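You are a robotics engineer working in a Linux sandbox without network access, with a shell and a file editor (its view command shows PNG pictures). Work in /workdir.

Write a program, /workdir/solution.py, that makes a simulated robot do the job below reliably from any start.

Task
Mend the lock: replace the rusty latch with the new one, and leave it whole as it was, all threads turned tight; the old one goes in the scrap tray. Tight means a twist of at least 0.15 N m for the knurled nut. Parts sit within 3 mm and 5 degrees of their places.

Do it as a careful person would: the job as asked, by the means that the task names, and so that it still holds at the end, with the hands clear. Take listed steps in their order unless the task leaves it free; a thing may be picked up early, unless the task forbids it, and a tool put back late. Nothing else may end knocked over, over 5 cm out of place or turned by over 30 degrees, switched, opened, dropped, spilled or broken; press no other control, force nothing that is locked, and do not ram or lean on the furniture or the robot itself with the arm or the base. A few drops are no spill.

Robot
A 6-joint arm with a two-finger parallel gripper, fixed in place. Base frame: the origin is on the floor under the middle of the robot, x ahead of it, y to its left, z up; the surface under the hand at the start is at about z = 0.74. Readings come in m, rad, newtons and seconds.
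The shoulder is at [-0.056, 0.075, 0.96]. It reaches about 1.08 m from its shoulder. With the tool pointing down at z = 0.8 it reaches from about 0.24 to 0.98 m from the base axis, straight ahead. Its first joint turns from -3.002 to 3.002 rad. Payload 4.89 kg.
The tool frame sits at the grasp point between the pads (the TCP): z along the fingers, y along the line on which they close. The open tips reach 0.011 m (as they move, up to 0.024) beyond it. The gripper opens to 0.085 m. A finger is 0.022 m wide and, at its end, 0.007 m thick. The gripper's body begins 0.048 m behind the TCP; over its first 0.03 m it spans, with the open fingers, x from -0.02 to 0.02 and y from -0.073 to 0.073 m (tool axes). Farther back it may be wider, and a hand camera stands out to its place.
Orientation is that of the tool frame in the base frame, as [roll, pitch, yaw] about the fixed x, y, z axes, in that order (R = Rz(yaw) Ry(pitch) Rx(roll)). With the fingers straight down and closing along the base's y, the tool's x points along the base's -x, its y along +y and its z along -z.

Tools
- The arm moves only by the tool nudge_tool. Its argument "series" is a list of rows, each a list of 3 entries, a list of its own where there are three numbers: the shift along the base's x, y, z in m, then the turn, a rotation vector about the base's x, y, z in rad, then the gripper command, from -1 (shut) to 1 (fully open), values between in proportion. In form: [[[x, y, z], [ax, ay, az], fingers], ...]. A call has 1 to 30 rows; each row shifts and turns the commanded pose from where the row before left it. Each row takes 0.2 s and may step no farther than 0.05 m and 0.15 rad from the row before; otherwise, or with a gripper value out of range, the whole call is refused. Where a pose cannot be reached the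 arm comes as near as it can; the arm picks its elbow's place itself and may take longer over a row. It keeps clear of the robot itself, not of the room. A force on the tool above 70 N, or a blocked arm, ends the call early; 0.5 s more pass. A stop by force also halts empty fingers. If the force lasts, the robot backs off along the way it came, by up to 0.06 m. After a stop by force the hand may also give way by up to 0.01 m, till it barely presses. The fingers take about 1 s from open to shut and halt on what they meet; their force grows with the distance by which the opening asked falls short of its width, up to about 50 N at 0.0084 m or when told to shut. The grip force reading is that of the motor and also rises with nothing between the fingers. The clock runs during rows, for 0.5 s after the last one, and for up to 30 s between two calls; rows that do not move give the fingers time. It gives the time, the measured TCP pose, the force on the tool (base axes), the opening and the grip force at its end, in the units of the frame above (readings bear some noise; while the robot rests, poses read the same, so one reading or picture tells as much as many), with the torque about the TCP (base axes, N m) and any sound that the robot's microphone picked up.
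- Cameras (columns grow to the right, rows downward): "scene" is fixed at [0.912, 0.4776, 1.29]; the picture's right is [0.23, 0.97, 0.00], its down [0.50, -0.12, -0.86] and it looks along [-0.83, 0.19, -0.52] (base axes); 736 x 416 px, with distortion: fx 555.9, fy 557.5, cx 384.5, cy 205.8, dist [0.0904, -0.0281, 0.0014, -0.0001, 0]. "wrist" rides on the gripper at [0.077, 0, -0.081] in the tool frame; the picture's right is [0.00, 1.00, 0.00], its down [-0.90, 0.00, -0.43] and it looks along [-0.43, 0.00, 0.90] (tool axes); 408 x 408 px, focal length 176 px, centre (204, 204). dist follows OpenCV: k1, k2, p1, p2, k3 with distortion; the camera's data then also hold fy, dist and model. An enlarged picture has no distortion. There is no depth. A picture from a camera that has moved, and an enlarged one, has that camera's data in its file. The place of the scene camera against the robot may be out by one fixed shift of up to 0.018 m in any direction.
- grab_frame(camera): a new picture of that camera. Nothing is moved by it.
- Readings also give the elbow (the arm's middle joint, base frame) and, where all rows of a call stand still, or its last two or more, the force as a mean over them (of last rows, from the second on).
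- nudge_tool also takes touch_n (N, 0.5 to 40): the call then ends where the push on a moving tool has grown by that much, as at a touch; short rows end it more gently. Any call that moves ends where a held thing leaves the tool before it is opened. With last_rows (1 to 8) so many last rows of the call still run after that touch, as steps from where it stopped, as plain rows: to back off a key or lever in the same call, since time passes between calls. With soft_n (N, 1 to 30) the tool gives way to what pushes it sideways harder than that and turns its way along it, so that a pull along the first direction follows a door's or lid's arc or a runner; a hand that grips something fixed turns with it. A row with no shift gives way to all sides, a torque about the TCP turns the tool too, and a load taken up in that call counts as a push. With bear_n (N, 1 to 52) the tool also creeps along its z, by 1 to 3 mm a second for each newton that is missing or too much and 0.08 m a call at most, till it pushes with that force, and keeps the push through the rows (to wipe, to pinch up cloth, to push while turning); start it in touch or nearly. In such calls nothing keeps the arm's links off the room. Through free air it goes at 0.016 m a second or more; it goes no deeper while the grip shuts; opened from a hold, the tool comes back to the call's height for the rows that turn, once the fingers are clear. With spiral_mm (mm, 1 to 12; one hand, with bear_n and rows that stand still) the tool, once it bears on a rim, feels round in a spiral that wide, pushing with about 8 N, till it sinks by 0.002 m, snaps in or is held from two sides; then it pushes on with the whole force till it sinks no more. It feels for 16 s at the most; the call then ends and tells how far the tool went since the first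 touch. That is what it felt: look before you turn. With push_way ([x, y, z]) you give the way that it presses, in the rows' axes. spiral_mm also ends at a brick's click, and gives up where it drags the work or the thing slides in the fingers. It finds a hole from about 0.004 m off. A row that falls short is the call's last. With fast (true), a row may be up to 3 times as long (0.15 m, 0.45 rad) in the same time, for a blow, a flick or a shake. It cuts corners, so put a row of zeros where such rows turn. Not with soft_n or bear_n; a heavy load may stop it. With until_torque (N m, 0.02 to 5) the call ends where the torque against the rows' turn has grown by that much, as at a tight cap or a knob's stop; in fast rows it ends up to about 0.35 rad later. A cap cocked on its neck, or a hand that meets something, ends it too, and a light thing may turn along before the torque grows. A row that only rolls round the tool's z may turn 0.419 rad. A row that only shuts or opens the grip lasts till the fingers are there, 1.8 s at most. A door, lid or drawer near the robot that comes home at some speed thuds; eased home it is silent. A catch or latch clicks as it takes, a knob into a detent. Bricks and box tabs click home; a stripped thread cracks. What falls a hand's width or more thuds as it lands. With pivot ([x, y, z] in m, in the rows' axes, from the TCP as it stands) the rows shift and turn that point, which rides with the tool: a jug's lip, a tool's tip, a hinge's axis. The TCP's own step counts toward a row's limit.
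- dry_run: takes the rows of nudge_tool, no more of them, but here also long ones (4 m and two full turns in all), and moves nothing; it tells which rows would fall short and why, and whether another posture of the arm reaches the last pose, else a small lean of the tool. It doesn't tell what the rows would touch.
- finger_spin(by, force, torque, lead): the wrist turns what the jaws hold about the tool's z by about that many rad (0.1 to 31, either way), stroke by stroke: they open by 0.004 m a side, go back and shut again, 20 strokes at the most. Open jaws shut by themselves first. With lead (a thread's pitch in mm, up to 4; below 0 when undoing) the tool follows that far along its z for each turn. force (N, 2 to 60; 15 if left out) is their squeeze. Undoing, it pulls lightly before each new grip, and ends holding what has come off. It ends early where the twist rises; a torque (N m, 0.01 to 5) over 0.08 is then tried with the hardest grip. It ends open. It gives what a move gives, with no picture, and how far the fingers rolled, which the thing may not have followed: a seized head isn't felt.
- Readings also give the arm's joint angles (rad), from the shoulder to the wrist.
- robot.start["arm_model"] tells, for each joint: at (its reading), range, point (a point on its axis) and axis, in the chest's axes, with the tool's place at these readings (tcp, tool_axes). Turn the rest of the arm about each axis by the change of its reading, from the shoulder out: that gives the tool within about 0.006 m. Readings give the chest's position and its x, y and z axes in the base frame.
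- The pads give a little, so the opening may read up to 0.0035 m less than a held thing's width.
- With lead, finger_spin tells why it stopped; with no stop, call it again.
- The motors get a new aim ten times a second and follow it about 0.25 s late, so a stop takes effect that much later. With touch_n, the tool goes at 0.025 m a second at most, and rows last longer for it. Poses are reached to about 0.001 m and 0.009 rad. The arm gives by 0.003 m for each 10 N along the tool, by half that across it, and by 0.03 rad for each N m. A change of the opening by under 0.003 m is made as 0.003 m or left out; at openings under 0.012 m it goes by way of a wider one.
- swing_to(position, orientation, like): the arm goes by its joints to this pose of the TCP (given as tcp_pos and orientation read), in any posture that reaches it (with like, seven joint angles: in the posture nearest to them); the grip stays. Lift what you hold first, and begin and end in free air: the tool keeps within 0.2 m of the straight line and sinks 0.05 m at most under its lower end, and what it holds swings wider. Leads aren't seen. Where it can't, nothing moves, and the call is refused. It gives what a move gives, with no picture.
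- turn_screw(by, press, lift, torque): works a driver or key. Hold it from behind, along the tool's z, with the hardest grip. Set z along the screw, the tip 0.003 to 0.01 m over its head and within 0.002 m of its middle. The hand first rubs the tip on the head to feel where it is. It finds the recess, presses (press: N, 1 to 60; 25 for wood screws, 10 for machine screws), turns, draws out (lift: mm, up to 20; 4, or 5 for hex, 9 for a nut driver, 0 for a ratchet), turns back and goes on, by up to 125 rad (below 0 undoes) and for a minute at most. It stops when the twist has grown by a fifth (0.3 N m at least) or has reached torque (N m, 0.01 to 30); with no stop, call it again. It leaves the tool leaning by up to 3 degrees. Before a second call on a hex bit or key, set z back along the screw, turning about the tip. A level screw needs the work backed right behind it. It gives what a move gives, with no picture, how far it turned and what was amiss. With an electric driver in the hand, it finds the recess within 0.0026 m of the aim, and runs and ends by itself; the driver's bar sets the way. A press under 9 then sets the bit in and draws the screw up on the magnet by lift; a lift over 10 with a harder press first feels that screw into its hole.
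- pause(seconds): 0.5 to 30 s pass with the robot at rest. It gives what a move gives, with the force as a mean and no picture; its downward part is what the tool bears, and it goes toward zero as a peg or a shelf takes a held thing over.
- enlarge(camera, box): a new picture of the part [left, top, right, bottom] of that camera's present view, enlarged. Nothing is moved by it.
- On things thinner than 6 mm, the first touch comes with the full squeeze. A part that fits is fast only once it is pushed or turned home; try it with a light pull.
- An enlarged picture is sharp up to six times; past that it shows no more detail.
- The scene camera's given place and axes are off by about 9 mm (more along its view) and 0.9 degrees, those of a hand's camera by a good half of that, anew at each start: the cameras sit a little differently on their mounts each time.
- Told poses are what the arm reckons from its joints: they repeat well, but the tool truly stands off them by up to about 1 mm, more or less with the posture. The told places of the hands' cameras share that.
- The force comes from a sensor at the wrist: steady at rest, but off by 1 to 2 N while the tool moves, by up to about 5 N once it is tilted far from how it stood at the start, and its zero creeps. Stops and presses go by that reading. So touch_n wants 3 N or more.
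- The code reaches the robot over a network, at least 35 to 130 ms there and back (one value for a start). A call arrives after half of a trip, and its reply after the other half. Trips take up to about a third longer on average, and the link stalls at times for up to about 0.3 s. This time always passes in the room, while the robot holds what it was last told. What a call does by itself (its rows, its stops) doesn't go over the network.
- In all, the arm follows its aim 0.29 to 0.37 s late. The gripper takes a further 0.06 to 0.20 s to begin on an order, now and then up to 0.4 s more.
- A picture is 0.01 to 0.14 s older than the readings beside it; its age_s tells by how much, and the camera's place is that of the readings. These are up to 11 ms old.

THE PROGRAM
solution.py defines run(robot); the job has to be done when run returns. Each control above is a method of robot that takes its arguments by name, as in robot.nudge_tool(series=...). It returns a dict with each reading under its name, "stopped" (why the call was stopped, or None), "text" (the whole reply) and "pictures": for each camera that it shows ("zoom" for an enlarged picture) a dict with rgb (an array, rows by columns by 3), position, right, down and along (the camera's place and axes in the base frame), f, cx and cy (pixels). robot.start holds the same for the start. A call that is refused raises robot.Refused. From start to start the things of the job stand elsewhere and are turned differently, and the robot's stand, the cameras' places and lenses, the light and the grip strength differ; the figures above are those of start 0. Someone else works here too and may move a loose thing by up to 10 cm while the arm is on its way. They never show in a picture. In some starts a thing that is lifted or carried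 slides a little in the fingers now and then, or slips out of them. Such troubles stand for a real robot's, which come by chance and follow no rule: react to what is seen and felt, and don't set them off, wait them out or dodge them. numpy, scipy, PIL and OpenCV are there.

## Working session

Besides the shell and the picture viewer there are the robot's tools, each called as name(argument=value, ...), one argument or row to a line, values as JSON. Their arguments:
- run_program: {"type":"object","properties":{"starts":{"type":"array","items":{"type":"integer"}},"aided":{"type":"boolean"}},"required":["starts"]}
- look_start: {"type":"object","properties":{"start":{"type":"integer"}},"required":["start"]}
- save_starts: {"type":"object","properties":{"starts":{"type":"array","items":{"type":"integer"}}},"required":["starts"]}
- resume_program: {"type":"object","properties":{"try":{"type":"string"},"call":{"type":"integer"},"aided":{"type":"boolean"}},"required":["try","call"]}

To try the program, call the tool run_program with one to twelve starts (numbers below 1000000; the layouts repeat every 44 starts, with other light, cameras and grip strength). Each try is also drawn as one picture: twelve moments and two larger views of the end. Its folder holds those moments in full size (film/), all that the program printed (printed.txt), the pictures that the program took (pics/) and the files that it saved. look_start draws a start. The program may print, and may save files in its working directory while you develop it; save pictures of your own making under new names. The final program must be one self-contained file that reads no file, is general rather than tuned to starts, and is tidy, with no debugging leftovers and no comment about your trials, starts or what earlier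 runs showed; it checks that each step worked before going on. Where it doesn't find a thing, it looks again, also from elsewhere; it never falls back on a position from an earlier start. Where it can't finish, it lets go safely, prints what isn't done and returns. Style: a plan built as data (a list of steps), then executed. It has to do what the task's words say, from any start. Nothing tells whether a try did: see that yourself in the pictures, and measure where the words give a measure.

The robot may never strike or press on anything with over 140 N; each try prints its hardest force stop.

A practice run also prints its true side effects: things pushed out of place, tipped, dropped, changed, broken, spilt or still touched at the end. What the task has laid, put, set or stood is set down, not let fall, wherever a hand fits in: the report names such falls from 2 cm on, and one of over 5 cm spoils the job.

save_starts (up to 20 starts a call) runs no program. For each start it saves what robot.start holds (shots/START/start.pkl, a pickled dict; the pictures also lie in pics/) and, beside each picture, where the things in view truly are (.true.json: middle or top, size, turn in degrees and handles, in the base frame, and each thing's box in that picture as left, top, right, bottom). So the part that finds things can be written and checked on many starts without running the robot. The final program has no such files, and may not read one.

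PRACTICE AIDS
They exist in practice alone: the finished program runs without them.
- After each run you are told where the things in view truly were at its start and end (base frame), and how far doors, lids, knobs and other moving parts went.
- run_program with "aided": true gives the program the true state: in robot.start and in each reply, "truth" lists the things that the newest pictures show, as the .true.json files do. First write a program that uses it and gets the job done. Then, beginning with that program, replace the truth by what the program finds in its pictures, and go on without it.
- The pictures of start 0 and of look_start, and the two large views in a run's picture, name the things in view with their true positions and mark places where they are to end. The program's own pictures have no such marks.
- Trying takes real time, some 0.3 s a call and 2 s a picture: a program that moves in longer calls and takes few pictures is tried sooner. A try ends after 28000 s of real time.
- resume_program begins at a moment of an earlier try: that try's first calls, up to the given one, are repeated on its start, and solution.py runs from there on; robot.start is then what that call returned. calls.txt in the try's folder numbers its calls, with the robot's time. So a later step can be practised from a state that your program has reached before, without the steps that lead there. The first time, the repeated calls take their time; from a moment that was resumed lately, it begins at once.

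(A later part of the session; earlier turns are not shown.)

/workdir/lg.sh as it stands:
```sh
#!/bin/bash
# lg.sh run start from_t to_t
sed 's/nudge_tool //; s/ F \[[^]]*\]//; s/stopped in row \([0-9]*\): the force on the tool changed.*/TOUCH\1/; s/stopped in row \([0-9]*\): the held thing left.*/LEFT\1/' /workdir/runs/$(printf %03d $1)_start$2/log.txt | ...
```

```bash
                    _L('   ', s.n, name, np.round(np.array(r['tcp_pos']) * 1e3, 1), 'w', r['gripper_width'], 'F', r['ft_force'], (r['stopped'] or '')[:70], [l for l in r['text'].split('\n') if l.startswith(('fingers rolled', 'sound', 'heard'))] or '')
            return r
        return f
_fit, _search, _attempt, _run, _Vinit, _look, _best = fit, search, attempt, run, View.__init__, Arm.look, Part.best_fit
def _vinit(s, picture, cast, mount=np.zeros(6)):
    _Vinit(s, picture, cast, mount); s.id = _state.get('pic')
    if s.id is not None: _rec[s.id].update(cast=cast, mount=mount)
View.__init__ = _vinit
_fits = []
def _note(views, who, name, guess, out, extra=''):
    for v in views: _rec[v.id]['clear'] = np.packbits(v.clear > .5)
    _fits.append(dict(ids=[v.id for v in views], who=who, name=name, guess=guess, out=(out.place, out.share, out.mount)))
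    tr = [t for t in (_state.get('truth') or []) if name.split()[-1] in t['name'] and name.split()[0] in t['name'] and 'centre' in t]
    tr = min(tr, key=lambda t: np.linalg.norm(t['centre'] - out.place[:3, 3])) if tr else None
    _L(f'  fit#{len(_fits)-1}', who, name, [v.id for v in views][-2:], f'{out.share:.2f}', _P(out.place), extra, f"T{tr['centre']} {tr['yaw']} {tr['tilt']}" if tr else '')
def fit(views, shape, guess, spread, *a, **k):
    out = _fit(views, shape, guess, spread, *a, **k); who = _sys._getframe(1)
    if who.f_code.co_name == 'inspect': _note(views, 'inspect', who.f_locals['part'].name, guess, out, 'hand ' + _P(np.linalg.inv(views[-1].hand) @ out.place))
    elif who.f_code.co_name == 'calibrate': _note(views, 'calibrate', 'lock', guess, out, f'mount {np.round(out.mount*1e3, 1)}')
    return out
def _bf(s, views, guess, reach):
    out = _best(s, views, guess, reach); _note(views, _sys._getframe(1).f_code.co_name, s.name, guess, out); return out
Part.best_fit = _bf
def search(view, shape, *a):
    _rec[view.id]['clear'] = np.packbits(view.clear > .5)
    out = _search(view, shape, *a); _L('  search', view.id, ' '.join(f'{s:.2f}@{T[0,3]:.3f},{T[1,3]:.3f}' for s, T in out)); return out
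_align = Arm.align
def _al(s, goal, tol):
    E = []
    def lk(*a):
        v = _look(s, *a); _rec[v.id]['pic'] = None; E.append(np.round(np.r_[(moved(goal, FINGERTIPS) - moved(v.hand, FINGERTIPS))[:2], nearest_angle(yaw_of(goal) - yaw_of(v.hand), 0)] * 1e3, 1).tolist()); return v
    s.look = lk
    try: _align(s, goal, tol)
    finally: del s.look; _L('  align', len(E), E[0], E[-1])
Arm.align = _al
_tighten = Arm.tighten
def _ti(s, t):
    E = []; f0 = s.follow
    def fl(*a, **k):
        r = f0(*a, **k); E.append(s.reading['wrist_torque'][2]); return r
    s.follow = fl
    try: out = _tighten(s, t)
    finally: del s.follow
    _L('  tighten', f'{out:.2f}', E, 'grip', s.reading['grip_force'], 'F', s.reading['ft_force']); return out
Arm.tighten = _ti
class _Stop(Exception): pass
def _parts(j): return [j.lock, j.tray, j.cover, j.rusty, j.new, *j.nuts]
def _save(job, what):
    _saved[what] = dict(call=job.robot.n, places=[(p.place, p.seat) for p in _parts(job)], spots=job.spots, free=job.free, mount=job.arm.mount, fingers=job.arm.fingers, reading={k: v for k, v in job.arm.reading.items() if k != 'pictures'})
    _saved['start'] = job.robot.start
def _restore(robot, folder, what):
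    d = _pickle.load(open(f'/workdir/runs/{folder}/data.pkl', 'rb'))['saved']; s = d[what]
    r = _Robot(robot); r.start = d['start']; job = Job(r); job.arm.reading = s['reading']
    for p, (place, seat) in zip(_parts(job), s['places']): p.place, p.seat = place, seat
    job.spots, job.free, job.arm.mount, job.arm.fingers = s['spots'], s['free'], s['mount'], s['fingers']
    return job
def attempt(job, what, *a):
    _L('STEP', what, f'call {job.robot.n} cpu {_time.process_time():.0f}'); _state['job'] = job; _save(job, what)
    if what == STOP_AT: raise _Stop()
    return _attempt(job, what, *a)
_recover = Job.recover
def _rc(s, t): _L('TROUBLE', t); _recover(s, t)
Job.recover = _rc
def scenario(robot): _run(_Robot(robot))
def run(robot):
    try: scenario(robot)
    except _Stop: pass
    finally:
        _pickle.dump(dict(rec=_rec, fits=_fits, saved=_saved), open('data.pkl', 'wb'))
E
sed -i 's/g=m.gaps(P)/g=m.gaps(P,v.camera)/' rp.py; ./mk.sh
cat > t_ways.py <<'E'
from rp import *
import time,os
PARTS={'nut':nut_part(),'cover':cover_part(),'new latch':latch_part('n','brass'),'rusty latch':latch_part('r','rust')}
import clean
for r in sys.argv[1:]:
    d=load(r); out=[]; t=time.time()
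    for k,f in enumerate(d['fits']):
        if f['who']!='locate' or f['name'] not in PARTS or f['out'][1]<.6: continue
        p=PARTS[f['name']]; vs=[view(d,i) for i in f['ids']]; R=[]; f0=clean.fit
        def ff(*a,**kw): R.append(f0(*a,**kw)); return R[-1]
        clean.fit=ff; b=p.best_fit(vs,f['guess'],5); clean.fit=f0
        oth=[x.evidence for x in R if np.linalg.norm(x.place[:3,2]-b.place[:3,2])>.5 or (p.period and np.linalg.norm(x.place[:3,0]-b.place[:3,0])>.5)]
        out.append(f"{f['name'][0]+f['name'][-1]}{k}:{b.share:.2f},{np.degrees(tilt_of(b.place)):.0f}°,{b.evidence:.0f}/{max(oth):.0f}")
    print(r,f'{time.time()-t:.0f}s',' '.join(out))
E
python3 t_ways.py 21_3 21_29 21_14 20_39
```

```text
21_3 7s nt14:0.99,1°,127/59 nt16:1.00,0°,128/60 nt17:1.00,2°,128/58 nt19:1.00,0°,128/62 cr20:0.90,0°,550/265 cr25:0.94,16°,638/180 cr26:0.94,15°,613/266 cr27:0.94,15°,602/281 cr28:0.92,13°,619/225 cr29:0.94,13°,618/346 cr31:0.93,0°,635/365 rh32:0.94,1°,352/244 rh35:0.99,1°,397/147 nh37:0.95,0°,341/244 nh38:0.89,1°,323/237 nh40:0.92,1°,351/192 cr41:0.96,0°,662/373 cr43:0.96,0°,579/270 nt47:0.88,179°,155/94
21_29 12s nt14:0.96,1°,119/37 nt16:1.00,2°,128/52 nt17:0.98,1°,126/19 nt18:1.00,1°,128/33 nt19:0.98,1°,126/7 nt20:1.00,1°,128/25 nt21:0.98,1°,124/5 nt23:1.00,1°,128/54 cr24:0.91,0°,539/219 cr26:0.97,0°,698/370 rh27:0.93,0°,359/211 rh30:0.97,1°,378/287 nh32:0.90,1°,324/202 nh35:0.92,1°,335/217 nh36:0.96,1°,362/269 nh39:0.91,1°,328/245 nh40:0.96,1°,362/271 nh47:0.93,1°,340/221 cr48:0.95,0°,688/371 cr50:0.91,0°,526/223 nt51:1.00,2°,128/53 nt53:0.91,1°,116/37 nt54:1.00,2°,128/52 nt56:1.00,2°,128/10
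21_14 7s nt14:0.97,1°,121/47 nt16:1.00,0°,128/55 nt17:0.98,2°,125/49 nt19:1.00,1°,128/54 cr20:0.90,0°,523/213 cr22:0.95,0°,644/343 rh23:0.92,1°,338/223 rh26:0.99,1°,394/132 nh28:0.91,1°,356/254 nh30:0.83,0°,303/207 cr31:0.94,0°,660/373 cr33:0.87,0°,478/178 nt34:1.00,2°,128/57 nt36:0.97,1°,123/53 nt37:1.00,1°,128/54 nt39:0.99,1°,127/49
20_39 7s nt14:0.95,0°,121/44 nt16:1.00,0°,128/58 nt17:0.94,1°,120/43 nt19:1.00,1°,128/57 cr20:0.78,1°,434/105 cr22:0.96,0°,700/371 rh23:0.95,1°,361/261 rh26:0.98,1°,389/278 nh28:0.99,0°,359/-27 nh30:0.86,3°,304/174 cr31:0.97,0°,699/374 cr33:0.86,0°,488/163 nt34:1.00,1°,128/59 nt36:0.96,1°,123/53 nt37:1.00,1°,128/56 nt39:0.98,1°,125/45
```

run_program(
  starts=[3,29,5,10],
  aided=true,
)

```text
start 3: the program ran to its end; ended at 1390 s after 468 calls; force stops 0; side effects: none; picture: runs/026_start3/film.png
truly, at the start (base frame, m): new latch middle [0.1, 0.555, 0.748], turned -13.0 degrees; lock cover middle [0.455, 0.65, 0.794], turned 0.0 degrees; knurled nut middle [0.408, 0.622, 0.791], turned 0.0 degrees; knurled nut middle [0.499, 0.647, 0.791], turned 0.0 degrees; rusty latch middle [0.476, 0.669, 0.769], turned 0.0 degrees; scrap tray top [0.269, 0.604, 0.744], turned -125.0 degrees
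truly, at the end (base frame, m): new latch middle [0.476, 0.67, 0.769], turned 0.0 degrees; lock cover middle [0.455, 0.65, 0.794], turned 0.0 degrees; knurled nut middle [0.408, 0.622, 0.791], turned 74.0 degrees; knurled nut middle [0.499, 0.647, 0.791], turned -5.0 degrees; rusty latch middle [0.274, 0.604, 0.752], turned 55.0 degrees; scrap tray top [0.269, 0.604, 0.744], turned -125.0 degrees; shank middle [0.653, 0.64, 0.779], turned 0.0 degrees; leaflet middle [0.33, 0.857, 0.873], turned 2.0 degrees; leather sole middle [0.705, 0.749, 0.779], turned 0.0 degrees; parts board middle [0.705, 0.69, 0.767], turned 0.0 degrees; scrap tray middle [0.269, 0.604, 0.751], turned -125.0 degrees; cork filler middle [0.759, 0.641, 0.762], turned 0.0 degrees; toe plate middle [0.819, 0.641, 0.762], turned 0.0 degrees
Trouble while trying to screw the first nut tight: it left the fingers
Trouble while trying to screw the second nut tight: the fingers did not close on the nut
The lock is mended and the rusty latch is in the scrap tray.

start 29: the program ran to its end; ended at 1176 s after 363 calls; force stops 0; side effects: none; picture: runs/026_start29/film.png
truly, at the start (base frame, m): new latch middle [0.28, 0.793, 0.748], turned 17.0 degrees; lock cover middle [0.455, 0.8, 0.794], turned 0.0 degrees; knurled nut middle [0.408, 0.772, 0.791], turned 0.0 degrees; knurled nut middle [0.499, 0.797, 0.791], turned 0.0 degrees; rusty latch middle [0.476, 0.819, 0.769], turned 0.0 degrees; scrap tray top [0.11, 0.835, 0.744], turned 0.0 degrees
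truly, at the end (base frame, m): new latch middle [0.475, 0.819, 0.769], turned 0.0 degrees; lock cover middle [0.455, 0.799, 0.794], turned 0.0 degrees; knurled nut middle [0.408, 0.772, 0.791], turned -15.0 degrees; knurled nut middle [0.499, 0.797, 0.791], turned 155.0 degrees; shank middle [0.653, 0.79, 0.779], turned 0.0 degrees; leather sole middle [0.705, 0.899, 0.779], turned 0.0 degrees; parts board middle [0.705, 0.84, 0.767], turned 0.0 degrees; cork filler middle [0.759, 0.791, 0.762], turned 0.0 degrees; toe plate middle [0.819, 0.791, 0.762], turned 0.0 degrees; leaflet middle [0.199, 1.068, 0.873], turned -5.0 degrees; scrap tray middle [0.11, 0.835, 0.751], turned 0.0 degrees
The lock is mended and the rusty latch is in the scrap tray.

start 5: the program ran to its end; ended at 1158 s after 350 calls; force stops 0; side effects: none; picture: runs/026_start5/film.png
truly, at the start (base frame, m): new latch middle [0.31, 0.685, 0.748], turned 43.0 degrees; lock cover middle [0.505, 0.7, 0.794], turned 0.0 degrees; knurled nut middle [0.458, 0.672, 0.791], turned 0.0 degrees; knurled nut middle [0.549, 0.697, 0.791], turned 0.0 degrees; rusty latch middle [0.526, 0.719, 0.769], turned 0.0 degrees; scrap tray top [0.16, 0.735, 0.744], turned 0.0 degrees
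truly, at the end (base frame, m): new latch middle [0.525, 0.719, 0.769], turned 0.0 degrees; lock cover middle [0.506, 0.699, 0.794], turned 0.0 degrees; knurled nut middle [0.458, 0.672, 0.791], turned 160.0 degrees; knurled nut middle [0.549, 0.697, 0.791], turned 0.0 degrees; rusty latch middle [0.16, 0.735, 0.752], turned 0.0 degrees; scrap tray top [0.16, 0.735, 0.744], turned 0.0 degrees; shank middle [0.703, 0.69, 0.779], turned 0.0 degrees; leather sole middle [0.755, 0.799, 0.779], turned 0.0 degrees; parts board middle [0.755, 0.74, 0.767], turned 0.0 degrees; cork filler middle [0.809, 0.691, 0.762], turned 0.0 degrees; toe plate middle [0.869, 0.691, 0.762], turned 0.0 degrees
Trouble while trying to screw the first nut tight: the fingers did not close on the nut
The lock is mended and the rusty latch is in the scrap tray.

start 10: the program ran to its end; ended at 1162 s after 365 calls; force stops 0; side effects: none; picture: runs/026_start10/film.png
truly, at the start (base frame, m): new latch middle [0.143, 0.759, 0.748], turned -173.0 degrees; lock cover middle [0.505, 0.75, 0.794], turned 0.0 degrees; knurled nut middle [0.458, 0.722, 0.791], turned 0.0 degrees; knurled nut middle [0.549, 0.747, 0.791], turned 0.0 degrees; scrap tray top [0.306, 0.685, 0.744], turned 164.0 degrees
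truly, at the end (base frame, m): new latch middle [0.526, 0.769, 0.769], turned -1.0 degrees; lock cover middle [0.505, 0.75, 0.794], turned 0.0 degrees; knurled nut middle [0.458, 0.722, 0.791], turned 172.0 degrees; knurled nut middle [0.549, 0.747, 0.791], turned -12.0 degrees; rusty latch middle [0.307, 0.683, 0.752], turned -16.0 degrees; scrap tray top [0.306, 0.685, 0.744], turned 164.0 degrees; shank middle [0.703, 0.74, 0.779], turned 0.0 degrees; leather sole middle [0.755, 0.849, 0.779], turned 0.0 degrees; parts board middle [0.755, 0.79, 0.767], turned 0.0 degrees; cork filler middle [0.809, 0.741, 0.762], turned 0.0 degrees; leaflet middle [0.379, 0.999, 0.873], turned 0.0 degrees; scrap tray middle [0.306, 0.685, 0.751], turned 164.0 degrees; toe plate middle [0.869, 0.741, 0.762], turned 0.0 degrees
Trouble while trying to screw the first nut tight: the fingers did not close on the nut
The lock is mended and the rusty latch is in the scrap tray.
```

```bash
cd /workdir; W=150 ./lg.sh 26 3 | grep -A200 "screw the first nut tight" | grep -vE "search|align" | head -60; for s in 3 29 5 10; do ./lg.sh 26 $s | grep -E "STEP (lift|screw the first|fit)" | tr '\n' ';'; echo; done
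```

```text
713.3 STEP screw the first nut tight call 233 cpu 15
718.5 fit#33 locate nut [72, 73] 1.00 (311.4 457.6 739.6 | 2.3 -1.1 139.8) T[0.311, 0.458, 0.746] 134.0 0
726.0 240 [311. 458. 792.] w 0.036 
729.3 242 [311.2 457.7 765.4] w 0.036 
732.1 244 [310.9 457.7 774.7] w 0.0217 
734.0 245 [311.2 457.7 808. ] w 0.0 LEFT7
734.0 TROUBLE it left the fingers
736.6 246 pause [311.1 457.6 807.8] w 0.0 
744.2 fit#34 locate nut [75, 76] 0.03 (309.9 457.7 742.1 | 0.3 0.1 139.9) 
749.8 fit#35 spot nut [78] 0.87 (342.2 437.4 750.6 | 179.5 -0.4 0.0) 
751.6 fit#36 confirm nut [78, 79] 0.85 (341.6 437.2 753.3 | 179.3 1.0 -0.0) 
756.5 fit#37 locate nut [80, 81] 0.89 (341.8 437.4 751.6 | 179.1 0.2 -0.1) 
764.6 268 [342. 437.2 790.8] w 0.0357 
770.4 274 [341.8 437.4 763.7] w 0.0357 
773.2 276 [341.7 437.3 772.9] w 0.0213 
780.6 fit#38 inspect nut [85] 0.93 (366.3 421.8 825.7 | 179.2 0.8 87.0) hand (-1.2 0.1 -11.1 | 179.4 0.5 -52.1) T[0.365, 0.422, 0.819] 71.0 180
787.4 281 [363.5 422.9 764.8] w 0.0213 TOUCH24
800.8 fit#39 locate nut [86, 87] 0.86 (364.7 422.4 753.2 | -179.5 1.1 87.0) 
804.3 fit#40 locate nut [88, 89] 0.86 (364.8 422.8 752.3 | -179.3 1.2 87.0) 
815.7 296 [371.4 417.4 793.6] w 0.036 
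819.0 298 [371.5 417.5 766.5] w 0.036 
821.8 300 [371.4 417.3 776.3] w 0.0206 
830.0 fit#41 inspect nut [91] 0.86 (364.3 444.9 827.5 | 156.2 17.7 82.6) hand (1.4 0.1 -17.0 | 156.0 17.6 -55.7) T[0.366, 0.442, 0.823] 65.0 150
842.4 306 [365.3 442.8 764.9] w 0.0206 TOUCH27
857.4 fit#42 locate nut [92, 93] 0.66 (370.1 433.6 749.1 | 90.0 -0.0 53.7) T[0.375, 0.43, 0.75] 49.0 90
861.2 fit#43 locate nut [94, 95] 0.66 (370.2 433.7 749.2 | 90.8 -0.1 51.7) T[0.375, 0.43, 0.75] 49.0 90
869.2 321 [376.7 428.5 794.2] w 0.036 
873.7 325 [375.9 428.8 767.3] w 0.036 
876.5 327 [375.7 428.8 776. ] w 0.022 
880.2 fit#44 inspect nut [98] 0.84 (367.5 445.1 822.4 | 89.8 -0.5 48.7) hand (8.5 0.0 -18.2 | 89.9 -0.0 -89.8) T[0.372, 0.44, 0.824] 49.0 90
892.1 332 [374.7 439.4 764.9] w 0.022 TOUCH24
906.9 fit#45 locate nut [99, 100] 0.43 (373.2 431.6 745.8 | 86.4 -0.6 140.4) T[0.379, 0.439, 0.746] 33.0 0
916.0 fit#46 spot nut [102] 1.00 (381.4 439.3 736.7 | -0.1 0.1 0.0) T[0.379, 0.439, 0.746] 33.0 0
918.0 fit#47 confirm nut [102, 103] 1.00 (381.1 439.2 737.5 | -0.5 0.9 0.0) T[0.379, 0.439, 0.746] 33.0 0
923.0 fit#48 locate nut [104, 105] 1.00 (380.3 438.5 739.9 | -1.0 1.6 0.0) T[0.379, 0.439, 0.746] 33.0 0
926.5 fit#49 locate nut [106, 107] 1.00 (380.3 438.6 739.8 | -1.4 2.4 0.0) T[0.379, 0.439, 0.746] 33.0 0
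934.7 359 [380.7 438.9 791.3] w 0.036 
939.0 363 [379.7 438.4 766.7] w 0.036 
941.8 365 [379.4 438.5 774.9] w 0.022 
946.9 fit#50 inspect nut [110] 0.96 (409.0 621.3 812.1 | -1.0 1.2 7.4) hand (-0.4 0.1 -24.8 | -1.4 1.2 -49.0) T[0.408, 0.622, 0.818] 40.0 1
950.9 370 [410.4 621.9 818.4] w 0.022 
953.7 374 [408.6 621.2 815.9] w 0.022 TOUCH4
1017.6 375 finger_spin [408.6 621.1 813.9] w 0.0329 ['fingers rolled: 18.5']
1079.5 376 finger_spin [408.6 621.5 811.7] w 0.0329 ['fingers rolled: 15.708']
1104.4 377 finger_spin [408.8 621.6 811.5] w 0.0325 the twist at the wrist rose to the torque asked for ['fingers rolled: 2.269']
1105.5 378 pause [408.8 621.6 811.5] w 0.0325 
1120.0 tighten 0.33 [0.06, 0.29, 0.21, 0.24, 0.16, 0.14, 0.14, 0.03, 0.1, 0.19, 0.35] grip 45.0
1134.4 fit#51 locate nut [113, 114] 1.00 (409.0 622.0 784.9 | -2.0 -0.5 -122.0) T[0.408, 0.622, 0.791] 74.0 0
1134.4 STEP screw the second nut tight call 397 cpu 26
1139.6 fit#52 locate nut [115, 116] 1.00 (556.1 526.6 739.9 | 0.2 -1.0 149.0) T[0.555, 0.527, 0.746] -31.0 0
1147.4 404 [556. 526.3 792.5] w 0.036 
1150.6 406 [556.4 526.5 765.5] w 0.036 
1152.1 TROUBLE the fingers did not close on the nut
1161.0 fit#53 locate nut [118, 119] 0.03 (555.4 526.6 742.1 | 0.1 -1.1 149.0) T[0.61, 0.509, 0.746] -25.0 0
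1166.5 fit#54 spot nut [121] 1.00 (612.9 509.2 737.1 | -0.0 0.1 0.0) T[0.61, 0.509, 0.746] -25.0 0
1168.6 fit#55 confirm nut [121, 122] 1.00 (611.8 509.1 739.1 | -0.1 1.6 0.0) T[0.61, 0.509, 0.746] -25.0 0
1174.2 fit#56 locate nut [123, 124] 1.00 (611.3 509.0 738.7 | -0.8 1.9 0.0) T[0.61, 0.509, 0.746] -25.0 0
1182.4 429 [611.6 508.8 790.9] w 0.0357 
1186.8 433 [610.7 509.1 765.4] w 0.0357 
1189.6 435 [610.5 509.2 774.1] w 0.0213 
518.1 STEP lift the cover off call 100 cpu 11;609.6 STEP fit the new latch call 164 cpu 13;713.3 STEP screw the first nut tight call 233 cpu 15;
522.8 STEP lift the cover off call 100 cpu 10;613.6 STEP fit the new latch call 166 cpu 13;733.6 STEP screw the first nut tight call 268 cpu 15;
514.8 STEP lift the cover off call 101 cpu 11;607.4 STEP fit the new latch call 167 cpu 13;694.9 STEP screw the first nut tight call 231 cpu 15;
508.3 STEP lift the cover off call 101 cpu 10;594.1 STEP fit the new latch call 167 cpu 13;708.4 STEP screw the first nut tight call 252 cpu 15;
```

```bash
cd /workdir && ls && cat mk.sh && wc -l src/*.py solution.py && cat src/a_geo.py
```

```text
aided.py
body.py
cal0.py
clean.py
dims.py
dump.py
geo.py
lg.sh
lib.py
m1.py
mk.sh
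mont.py
ort.py
pics
rp.py
runs
shots
solution.py
src
src_v1
src_v2
start0
summ.py
summ2.py
t_scene.py
t_ways.py
v2.py
vis.py
#!/bin/bash
cd /workdir; cat src/a_geo.py src/b_models.py src/c_arm.py src/d_job.py > clean.py
if [ "$1" = clean ]; then cp clean.py solution.py; else (cat clean.py src/z_dev.py; echo "STOP_AT = '$1'"; [ -n "$2" ] && cat $2) > solution.py; fi
python3 -m pyflakes clean.py 2>/dev/null; python3 -c "import ast;ast.parse(open('solution.py').read())"
   150 src/a_geo.py
   275 src/b_models.py
   164 src/c_arm.py
   504 src/d_job.py
    87 src/z_dev.py
  1181 solution.py
  2361 total
"""Mends a lock: takes it apart, puts the new latch in place of the rusty one and closes it again.

Things are found by fitting simple solid models to the edges in the wrist camera's pictures.
The camera is calibrated on the closed lock first. Lengths are in metres, except in the models.
"""
from dataclasses import dataclass

import cv2
import numpy as np
from scipy.spatial.transform import Rotation

MM = 1e-3
UP = np.array([0.0, 0.0, 1.0])


# ---------------------------------------------------------------- poses

def pose(x=0.0, y=0.0, z=0.0, yaw=0.0):
    """A level pose as a 4 x 4 matrix."""
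    return twist([x, y, z, 0.0, 0.0, yaw])


def twist(six):
    """A shift and a rotation vector as a 4 x 4 matrix."""
    matrix = np.eye(4)
    matrix[:3, :3] = Rotation.from_rotvec(six[3:]).as_matrix()
    matrix[:3, 3] = six[:3]
    return matrix


def turned(x=0.0, y=0.0, z=0.0):
    """A rotation vector as a 4 x 4 matrix."""
    return twist([0.0, 0.0, 0.0, x, y, z])


def moved(matrix, points):
    return np.asarray(points) @ matrix[:3, :3].T + matrix[:3, 3]


def yaw_of(matrix):
    return np.arctan2(matrix[1, 0], matrix[0, 0])


def tilt_of(matrix):
    return np.arccos(np.clip(matrix[2, 2], -1, 1))


def lean_of(matrix):
    """The rotation vector that is left of a pose's attitude once its yaw is taken out."""
    return Rotation.from_matrix((pose(yaw=-yaw_of(matrix)) @ matrix)[:3, :3]).as_rotvec()


def turn_between(start, end):
    """The rotation vector that takes one direction to another."""
    return unit(np.cross(start, end)) * np.arccos(np.clip(start @ end, -1, 1))


def heading(yaw):
    return np.array([np.cos(yaw), np.sin(yaw), 0.0])


def bearing(point):
    return np.arctan2(point[1], point[0])


def nearest_angle(angle, wanted, period=2 * np.pi):
    return wanted + (angle - wanted + period / 2) % period - period / 2


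def unit(vectors):
    return vectors / (np.linalg.norm(vectors, axis=-1, keepdims=True) + 1e-12)


def hand_pose(reading):
    """The TCP with z up and x away from the wrist camera: level when the fingers point down."""
    matrix = np.eye(4)
    matrix[:3, :3] = Rotation.from_euler('xyz', reading['orientation']).as_matrix() * [-1, 1, -1]
    matrix[:3, 3] = reading['tcp_pos']
    return matrix


# ---------------------------------------------------------------- shapes

class Prism:
    """An upright convex prism (corners anticlockwise, in mm) and points along its edges.

    edges tells which of them are looked for in a picture: the 'outline', the 'rim' of the end
    face (and the outline, seen from the side), the rim of a 'hole', or None: it only hides others.
    """

    def __init__(self, corners, low, high, tint, edges='outline'):
        corners, low, high = np.array(corners) * MM, low * MM, high * MM
        self.tint, self.edges = tint, edges
        foot = np.c_[corners, np.full(len(corners), low)]
        head = foot + (high - low) * UP
        sides = unit(np.cross(np.roll(foot, -1, 0) - foot, UP))
        self.corners = np.vstack([foot, head])
        self.normals = np.vstack([sides, UP, -UP])
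        self.offsets = np.r_[np.sum(sides * foot, 1), high, -low]
        lines = []
        for i, side in enumerate(sides):
            j = (i + 1) % len(sides)
            lines += [(head[i], head[j], side, UP), (foot[i], foot[j], side, -UP), (foot[i], head[i], side, sides[i - 1])]
        rows = []
        for a, b, face, other in lines:
            count = max(1, round(np.linalg.norm(b - a) / (1.5 * MM)))
            rows += [(a + (b - a) * (k + 0.5) / count, unit(b - a), face, other) for k in range(count)]
        self.points, self.tangents, self.faces, self.others = np.array(rows).transpose(1, 0, 2)

    def spans(self, point):
        """Whether the point lies straight over, in or under the prism, or nearly."""
        return np.all(self.normals[:-2] @ point < self.offsets[:-2] + MM)

    def entry(self, eye, points):
        """The share of the way from eye to each point at which the prism is met (inf: missed)."""
        slope = (points - eye) @ self.normals.T
        cut = (self.offsets - 0.05 * MM - self.normals @ eye) / np.where(slope == 0, 1e-12, slope)
        first = np.where(slope < 0, cut, 0).max(1)
        last = np.where(slope >= 0, cut, np.inf).min(1)
        return np.where(first < last, first, np.inf)

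    def seen_edges(self, eye):
        """Edge points that face the eye, their tangents and the ways out of the prism."""
        sight = eye - self.points
        side, other = np.sum(sight * self.faces, 1) > 0, np.sum(sight * self.others, 1) > 0
        outline, rim = side != other, other & (np.abs(self.others[:, 2]) > 0.5)
        hint = self.faces + self.others * outline[:, None]
        if self.edges == 'outline':
            keep = outline
        elif self.edges == 'rim':
            keep = rim | outline if abs(unit(sight.mean(0))[2]) < 0.68 else rim
        else:
            keep, hint = rim, -self.faces
        out = unit(np.cross(self.tangents, sight))
        out *= np.sign(np.sum(out * hint, 1, keepdims=True))
        return self.points[keep], self.tangents[keep], out[keep]


def corners_of(shape, place):
    return moved(place, np.vstack([prism.corners for prism in shape]))


def box(x0, x1, y0, y1, low, high, tint, edges='outline'):
    y0, y1 = sorted((y0, y1))
    return Prism([(x0, y0), (x1, y0), (x1, y1), (x0, y1)], low, high, tint, edges)


def disc(x, y, radius, low, high, tint, edges='outline'):
    angles = np.arange(32) * np.pi / 16
    return Prism(np.c_[x + radius * np.cos(angles), y + radius * np.sin(angles)], low, high, tint, edges)
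```

```bash
cd /workdir && cat src/b_models.py
```

```text
STUDS = [(-47.1, -28.1), (44.1, -3.1)]      # mm, from the middle of the cover
KNOB = (-6.0, -5.8)
PLATE = 3.0                                 # thickness of the cover
CASE_HEIGHT = 42.0                          # underside of the cover, over the bench
LATCH_SEAT = (20.4, 19.1, -21.0)


def nut_shape(x=0.0, y=0.0, z=0.0):
    """Knurled head, the collar under it, and the bore."""
    return [disc(x, y, 11.3, z + 3, z + 13, 'steel', 'rim'),
            disc(x, y, 6.8, z, z + 3, 'steel', 'rim'),
            disc(x, y, 2.5, z, z + 13, 'steel', 'hole')]


def cover_shape(low=0.0):
    return [box(-60, 60, -43, 43, low, PLATE, 'dark'), disc(*KNOB, 12.9, PLATE, 23.2, 'brass')]


def lock_shape():
    return cover_shape(-22.5) + nut_shape(*STUDS[0], PLATE) + nut_shape(*STUDS[1], PLATE)


def latch_shape(tint):
    """Tail plate, shank, spring, collar and bevelled head, which points along x."""
    return [box(-55.8, -49.5, -10.6, 10.6, 1, 12.5, tint),
            box(-49.5, 24, -5, 5, 2, 10.8, tint),
            box(-42, -14.3, -7.5, 7.5, 0, 14, tint, None),
            box(-14.3, -11.4, -7.9, 7.9, 0.5, 14.5, tint),
            Prism([(24, -11), (43.1, -11), (55.1, 8.2), (55.1, 11), (24, 11)], 0, 17.3, tint)]


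def tray_shape():
    corners = [(80, 44), (74, 50), (-74, 50), (-80, 44)]
    return [Prism(corners + [(-x, -y) for x, y in corners], 8, 22, 'red')]


def gripper_shape(opening):
    """Boxes round the pads, the fingers and the palm, in the frame of the hand."""
    half = opening / MM / 2 - 0.5
    tip = -np.interp(opening, [0.022, 0.04, 0.06, 0.085], [23.7, 22.3, 18.6, 10.8])
    shape = [box(-21, 21, -15, 15, 38, 70, 'dark', None)]
    for side in (-1, 1):
        shape += [box(-11, 11, side * half, side * (half + 9), tip, tip + 38, 'dark', None),
                  box(-9, 9, side * (half + 8), side * (half + 17), tip + 4, tip + 38, 'dark', None),
                  box(-21, 21, side * min(half, 9), side * 90, tip + 30, 70, 'dark', None)]
    return shape


# ---------------------------------------------------------------- pictures

BENCH_COLOUR = np.array([0.85, 1.14, 1.01])


def ramp(values, low, high):
    return np.clip((values - low) / (high - low), 0, 1)


def sample(image, pixels):
    pixels = pixels.astype(np.float32)
    return cv2.remap(image, pixels[..., 0], pixels[..., 1], cv2.INTER_LINEAR, borderMode=cv2.BORDER_REPLICATE)


def colour_cast(rgb):
    """The camera's gain in each colour, judged by the green bench."""
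    colours = rgb.reshape(-1, 3).astype(float) + 1
    red, green, blue = colours.T
    bench = colours[(green > 1.2 * red) & (green > 0.95 * blue) & (green > 70) & (green < 245)]
    if len(bench) < 500:
        return np.ones(3)
    return np.median(bench / bench.mean(1, keepdims=True), 0) / BENCH_COLOUR


class View:
    """A picture, the camera that took it, and how well each pixel matches the tints of the models."""

    def __init__(self, picture, cast, mount=np.zeros(6)):
        self.rgb = picture['rgb'].astype(np.float32)
        self.told = np.eye(4)
        self.told[:3] = np.array([picture[key] for key in ('right', 'down', 'along', 'position')]).T
        self.told[:3, :3] = Rotation.from_matrix(self.told[:3, :3]).as_matrix()
        self.camera = self.told @ twist(mount)
        self.focal = np.array([picture['f'], picture.get('fy', picture['f'])])
        self.centre = np.array([picture['cx'], picture['cy']]) - 0.5
        self.distortion = picture.get('dist', [0, 0])[:2]
        self.hand = None
        self.clear = np.zeros(self.rgb.shape[:2], np.float32)
        self.clear[3:-3, 3:-3] = 1
        smooth = cv2.GaussianBlur(self.rgb, (0, 0), 0.7) / cast.astype(np.float32)
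        total = smooth.sum(2)
        red, green, blue = smooth.transpose(2, 0, 1) / (total + 20)
        grey = 1 - ramp(np.maximum(np.abs(green - red), np.abs(red - blue) * 0.7), 0.04, 0.085)
        glare = np.interp(total, [350, 550, 700], [0.15, 0.065, 0.03]).astype(np.float32)    # bright brass is pale
        yellow = (np.minimum(red, green) - blue) / glare
        self.tints = {
            'dark': grey * (1 - ramp(total, 230, 370)),
            'steel': grey * ramp(total, 130, 280),
            'brass': ramp(yellow, 0.75, 1.25) * ramp(2 * green - red - blue, -0.01, 0.02),
            'rust': ramp(red - green, 0.08, 0.16) * ramp(green - blue - 0.12 * (red - green), -0.01, 0.02),
            'red': ramp(red - green, 0.15, 0.25),
            'bench': ramp(green - red, 0.04, 0.08)}

    def pixels(self, points, camera=None):
        local = moved(np.linalg.inv(self.camera if camera is None else camera), points)
        flat = local[..., :2] / np.maximum(local[..., 2:], 1e-3)
        square = np.minimum(np.sum(flat ** 2, -1, keepdims=True), 1.5)
        k1, k2 = self.distortion
        return np.clip(flat * (1 + k1 * square + k2 * square ** 2) * self.focal + self.centre, -2e4, 2e4)

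    def blot(self, shape, place):
        """Marks the pixels that a shape covers as showing nothing of use."""
        for prism in shape:
            hull = cv2.convexHull(self.pixels(moved(place, prism.corners)).astype(np.int32))
            cv2.fillConvexPoly(self.clear, hull, 0)
            cv2.polylines(self.clear, [hull], True, 0, 5)

    def from_above(self, tint, xs, ys, z):
        """A map of a tint on a level plane: 1 where it is, -1 where it is not, 0 where unseen."""
        pixels = self.pixels(np.stack(np.meshgrid(xs, ys, [z], indexing='ij'), -1)[:, :, 0])
        return (2 * sample(self.tints[tint], pixels) - 1) * sample(self.clear, pixels)


# ---------------------------------------------------------------- searching

def landmarks(shape):
    """Points on a shape's top faces (positive weights) and just beside them (negative ones)."""
    marks = []
    for tint in {prism.tint for prism in shape}:
        on, beside = [], []
        for prism in shape:
            if prism.tint != tint or prism.edges not in ('outline', 'rim'):
                continue
            top = (prism.others[:, 2] > 0.5)
            points, out = prism.points[top], prism.faces[top]
            every = max(1, len(points) // 20)
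            inner = np.vstack([(points - 2.5 * MM * out)[::every], ((points + points.mean(0)) / 2)[::2 * every]])
            outer = (points + 5 * MM * out)[::every]
            on += [p for p in inner if not any(q.spans(p) and q.offsets[-2] > p[2] for q in shape)]
            beside += [p for p in outer if not any(q.spans(p) and q.tint == tint for q in shape)]
        marks += [(p, tint, 1 / len(on)) for p in on] + [(p, tint, -1 / len(beside)) for p in beside]
    scale = sum(abs(weight) for _, _, weight in marks)
    return [(point, tint, weight / scale) for point, tint, weight in marks]


def search(view, shape, middle, radius, z, period, cell=2 * MM, count=3):
    """The level poses at height z that best match a shape's tints, as (score, pose), best first."""
    marks = landmarks(shape)
    pad = int(max(np.hypot(*point[:2]) for point, _, _ in marks) / cell) + 2
    size = 2 * int(radius / cell) + 1
    steps = (np.arange(size + 2 * pad) - pad - size // 2) * cell
    maps = {key: view.from_above(key[0], middle[0] + steps, middle[1] + steps, z + key[1])
            for key in {(tint, round(point[2], 3)) for point, tint, _ in marks}}
    best, best_yaw = np.full((size, size), -1.0), np.zeros((size, size))
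    for yaw in np.arange(0, max(period, 0.01), np.pi / 36):
        score, turn = np.zeros((size, size), np.float32), pose(yaw=yaw)
        for point, tint, weight in marks:
            i, j = pad + np.rint(moved(turn, point)[:2] / cell).astype(int)
            score += weight * maps[tint, round(point[2], 3)][i:i + size, j:j + size]
        best_yaw[score > best] = yaw
        best = np.maximum(best, score)
    found, apart = [], int(0.02 / cell)
    for _ in range(count):
        i, j = np.unravel_index(np.argmax(best), best.shape)
        found.append((best[i, j], pose(middle[0] + steps[pad + i], middle[1] + steps[pad + j], z, best_yaw[i, j])))
        best[max(0, i - apart):i + apart, max(0, j - apart):j + apart] = -1
    return found


# ---------------------------------------------------------------- fitting

@dataclass
class Edges:
    """Points on a model's edges, paired with the edges found near them in a view."""
    view: View
    points: np.ndarray
    pixels: np.ndarray
    normals: np.ndarray     # scaled so that a step in pixels becomes one in mm
    merit: np.ndarray

    def gaps(self, place, camera):
        return np.sum((self.pixels - self.view.pixels(moved(place, self.points), camera)) * self.normals, 1)


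@dataclass
class Fit:
    place: np.ndarray
    share: float            # the least share of the model's edges that a view bears out
    evidence: float         # edge points borne out, less those that are not
    mount: np.ndarray


def visible_edges(view, shape, place):
    """Rows of (point, tangent, way out, tint) for the model's edges that the view can show."""
    eye = moved(np.linalg.inv(place), view.camera[:3, 3])
    for prism in shape:
        if prism.edges is None:
            continue
        points, tangents, out = prism.seen_edges(eye)
        beside = points + 0.7 * MM * out
        keep = np.ones(len(points), bool)
        for other in shape:
            if other is not prism and other.edges != 'hole':
                keep &= other.entry(eye, points) > 1
                if other.tint == prism.tint and prism.edges == 'outline':
                    keep &= np.isinf(other.entry(eye, beside))
        if keep.any():
            keep &= sample(view.clear, view.pixels(moved(place, points))[None])[0] > 0.99
        if keep.any():
            yield points[keep], tangents[keep], out[keep], prism.tint


def match_edges(view, shape, place, reach):
    """Looks up to reach mm across each edge for a sharp change, best one where the tint ends."""
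    columns = [(np.zeros((0, 3)), np.zeros((0, 2)), np.zeros((0, 2)), np.zeros(0))]
    for points, tangents, out, tint in visible_edges(view, shape, place):
        at = view.pixels(moved(place, points))
        along = unit(view.pixels(moved(place, points + MM * tangents)) - at)
        across = view.pixels(moved(place, points + MM * out)) - at
        across -= along * np.sum(across * along, 1, keepdims=True)
        scale, across = np.linalg.norm(across, axis=1), unit(across)
        span = max(2.5, reach * np.median(scale))
        steps = np.arange(-np.ceil(span) - 4, np.ceil(span) + 4.1, 0.5)
        lines = at[:, None] + steps[:, None] * across[:, None]
        colour = sum(sample(view.rgb, lines + k * along[:, None]) for k in (-1.5, 0, 1.5)) / 3
        tinted = sample(view.tints[tint], lines)
        slope = np.linalg.norm(colour[:, 10:-6] - colour[:, 6:-10], axis=2)
        fall = (tinted[:, :-16] + tinted[:, 4:-12] - tinted[:, 12:-4] - tinted[:, 16:]) / 2
        steps = steps[8:-8]
        peak = np.zeros(slope.shape, bool)
        peak[:, 1:-1] = (slope[:, 1:-1] >= slope[:, :-2]) & (slope[:, 1:-1] > slope[:, 2:])
        merit = peak * slope / (slope + 20) * np.clip(0.35 + fall, 0, 1) * sample(view.clear, lines[:, 8:-8])
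        best = np.clip(np.argmax(merit * np.exp(-0.5 * (steps / span) ** 2), 1), 1, len(steps) - 2)
        rows = np.arange(len(at))
        before, top, after = (slope[rows, best + k] for k in (-1, 0, 1))
        shift = steps[best] + 0.25 * np.clip((before - after) / np.minimum(before - 2 * top + after, -1e-6), -1, 1)
        columns.append((points, at + shift[:, None] * across, across / scale[:, None], merit[rows, best]))
    return Edges(view, *(np.concatenate(column) for column in zip(*columns)))


def fit(views, shape, guess, spread, reach=5.0, pivot=None, mount=()):
    """Moves a shape from a guess till its edges lie on those in the views.

    spread says how far it may plausibly shift and turn, in its own frame or that of a pivot.
    If the camera's mount is given, that is fitted too, and spread has six more entries for it.
    """
    pivot = guess if pivot is None else pivot
    hung = np.linalg.inv(pivot) @ guess
    state = np.r_[np.zeros(6), mount] / spread

    def place(state):
        return pivot @ twist((state * spread)[:6]) @ hung

    def camera(state, view):
        return view.told @ twist((state * spread)[6:]) if len(mount) else view.camera

    def gaps(state, matches):
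        return [m.gaps(place(state), camera(state, m.view)) for m in matches]

    for reach in np.r_[reach, np.geomspace(reach, 0.8, 5)]:
        for view in views:
            view.camera = camera(state, view)
        matches = [match_edges(view, shape, place(state), reach) for view in views]
        merit = np.concatenate([m.merit for m in matches])
        start, now = state.copy(), np.concatenate(gaps(state, matches))
        slopes = np.array([np.concatenate(gaps(state + 0.01 * step, matches)) - now
                           for step in np.eye(len(state))]).T / 0.01
        for width in reach * np.array([0.6, 0.4, 0.3, 0.25, 0.25, 0.25]):
            weights = 0.3 * merit / (width ** 2 + (now + slopes @ (state - start)) ** 2)
            weighted = slopes.T * weights
            state = np.linalg.solve(weighted @ slopes + np.eye(len(state)), weighted @ (slopes @ start - now))
    support = [(np.abs(gap) < np.maximum(0.6, 0.9 * np.linalg.norm(m.normals, axis=1))) * ramp(m.merit, 0.08, 0.25)
               for m, gap in zip(matches, gaps(state, matches))]
    return Fit(place(state), min(each.sum() / max(len(each), 25) for each in support),
               np.sum(2 * np.concatenate(support) - 1), (state * spread)[6:])
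```

```bash
cd /workdir && cat src/c_arm.py
```

```text
# ---------------------------------------------------------------- the arm

CAMERA_IN_HAND = pose(-0.077, 0, 0.082, np.pi / 2) @ twist([0, 0, 0, np.radians(154.5), 0, 0])
FINGERTIPS = np.array([0, 0, -0.024])       # in the frame of the hand
WRIST_HEIGHT = 0.242                        # of the wrist's axes over the TCP
REACH = 0.9             # from the first joint's axis, with the fingers down
STILL = (np.zeros(3), np.zeros(3))


class Trouble(Exception):
    """A step went wrong; it may be tried again."""


class Dropped(Trouble):
    """What the fingers held has left them."""


class Arm:
    """Moves the hand and takes pictures with its camera."""

    def __init__(self, robot):
        self.robot, self.reading = robot, robot.start
        self.fingers = 1.0
        self.cast = colour_cast(robot.start['pictures']['wrist']['rgb'])
        self.lens = View(robot.start['pictures']['wrist'], self.cast)
        self.mount = np.zeros(6)

    @property
    def hand(self):
        return hand_pose(self.reading)

    @property
    def height(self):
        return self.reading['tcp_pos'][2]

    @property
    def opening(self):
        return self.reading['gripper_width']

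    def call(self, control, **arguments):
        """Uses a control that moves the arm, and gives the reason for its stop, if any."""
        self.reading = control(**arguments)
        stopped = self.reading['stopped'] or ''
        if 'left the tool' in stopped:
            raise Dropped('it left the fingers')
        return stopped

    def follow(self, steps, **options):
        """Runs (shift, turn) steps; tells whether they ended at a touch."""
        rows = [[list(map(float, shift)), list(map(float, turn)), self.fingers] for shift, turn in steps]
        for first in range(0, len(rows), 30):
            stopped = self.call(self.robot.nudge_tool, series=rows[first:first + 30], **options)
            if 'as much as was asked' in stopped:
                return True
            if stopped:
                raise Trouble('the arm was stopped: ' + stopped)
        return False

    def set_opening(self, opening):
        self.fingers = float(np.clip(opening / 0.085 * 2 - 1, -1, 1))
        self.follow([STILL])

    def reaches(self, point):
        return np.linalg.norm(point[:2] - self.robot.start['arm_model']['point'][0][:2]) < REACH

    def move(self, goal):
        """Glides to a pose, on a way bowed towards the robot, without winding up the wrist."""
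        hand, joints = self.hand, self.reading['joint angles']
        way = goal[:3, 3] - hand[:3, 3]
        facing = joints[0] + nearest_angle(bearing(goal[:3, 3]) - bearing(hand[:3, 3]), 0)
        first, last = nearest_angle(yaw_of(hand), joints[0] - joints[-1]), nearest_angle(yaw_of(goal), facing)
        tilt = lean_of(goal) - lean_of(hand)
        count = int(1.5 * max(np.linalg.norm(way) / 0.035, abs(last - first) / 0.12, np.linalg.norm(tilt) / 0.05)) + 1
        share = np.linspace(0, 1, count + 1)[:, None]
        share = share ** 2 * (3 - 2 * share)
        bow = -0.15 * np.linalg.norm(way[:2]) * heading(bearing(goal[:3, 3]))
        shifts = np.diff(share * way + np.sin(np.pi * share) * bow, axis=0)
        attitudes = (Rotation.from_rotvec((first + share * (last - first)) * UP)
                     * Rotation.from_rotvec(lean_of(hand) + share * tilt))
        self.follow(list(zip(shifts, (attitudes[1:] * attitudes[:-1].inv()).as_rotvec())) + [STILL])

    def hover(self, goal):
        """Moves straight over a pose and takes on its attitude, at the present height."""
        self.move(pose(z=self.height - goal[2, 3]) @ goal)

    def travel(self, point, yaw):
        """Goes to a point, fingers down, by the higher of the two ends' levels."""
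        goal = pose(*point, yaw)
        self.rise(point[2])
        self.hover(goal)
        if self.height > point[2] + 3 * MM:
            self.move(goal)

    def rise(self, z):
        """Goes straight up to height z, if it is lower; it starts slowly."""
        way = z - self.height
        if way > 3 * MM:
            count = int(np.sqrt(way / (1.5 * MM)) + way / 0.03) + 1
            self.follow([(way * step * UP, STILL[1]) for step in np.diff(np.linspace(0, 1, count + 1) ** 2)])

    def draw_out(self, way):
        """Pulls straight up, gently; tells whether nothing held against it."""
        return not self.follow([(3 * MM * UP, STILL[1])] * int(way / (3 * MM)), touch_n=20)

    def lower(self, z, beyond=0.0):
        """Feels its way straight down to height z, or beyond it; gives how far over z it ended."""
        for _ in range(3):
            before = self.height
            way = before - z + beyond
            slow = min(way, beyond + 6 * MM)
            steps = []
            for length, stride in ((way - slow, 4 * MM), (slow, 1.2 * MM)):
                count = int(np.ceil(length / stride))
                steps += [(-length / count * UP, STILL[1]) for _ in range(count)]
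            touched = self.follow(steps, touch_n=4)
            if not touched or self.height < z + 2.5 * MM or before - self.height < 1.5 * MM:
                break
        return self.height - z

    def align(self, goal, tolerance):
        """Brings the fingertips over those of a pose, going by the camera's place, the finest reading.

        The big joints move in steps of a millimetre or so, so the last bit is done by the wrist.
        """
        for slack in tolerance * 1.17 ** np.arange(9):
            hand = self.look().hand
            error = (moved(goal, FINGERTIPS) - moved(hand, FINGERTIPS)) * [1, 1, 0]
            turn = nearest_angle(yaw_of(goal) - yaw_of(hand), 0)
            if np.linalg.norm(error) < slack and abs(turn) < 10 * slack:
                return
            if np.linalg.norm(error) > 0.02 or abs(turn) > 0.1:
                break
            lean = np.cross(error, UP) / WRIST_HEIGHT if np.linalg.norm(error) < 1.2 * MM else 0
            self.follow([(error, lean + turn * UP), STILL])
        raise Trouble('the hand is not where it was sent')

    def tighten(self, torque):
        """Grips hard and turns clockwise, bit by bit, up to a torque; gives the most that it felt."""
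        self.call(self.robot.pause, seconds=0.5)
        zero, felt = self.reading['wrist_torque'][2], [0.0]
        self.set_opening(0)
        while max(felt) < torque and len(felt) < 16:
            self.follow([(STILL[0], -0.06 * UP), STILL, STILL])
            felt.append(self.reading['wrist_torque'][2] - zero)
        return max(felt)

    def look(self, shape=None, place=None):
        """A view from the wrist camera, enlarged round a shape if one is given."""
        if shape is None:
            picture = self.robot.grab_frame(camera='wrist')['pictures']['wrist']
        else:
            camera = self.hand @ CAMERA_IN_HAND @ twist(self.mount)
            corners = self.lens.pixels(corners_of(shape, place), camera)
            limit = self.lens.clear.shape[0]
            margin = 0.016 * self.lens.focal[0] / np.linalg.norm(place[:3, 3] - camera[:3, 3])
            size = int(np.clip(np.ptp(corners, axis=0).max() + 2 * margin, limit / 6, limit))
            left, top = (int(v) for v in np.clip((corners.min(0) + corners.max(0) - size) / 2, 0, limit - size))
            picture = self.robot.enlarge(camera='wrist', box=[left, top, left + size, top + size])['pictures']['zoom']
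        view = View(picture, self.cast, self.mount)
        view.hand = view.told @ np.linalg.inv(CAMERA_IN_HAND)
        view.blot(gripper_shape(self.opening), view.hand)
        return view
```

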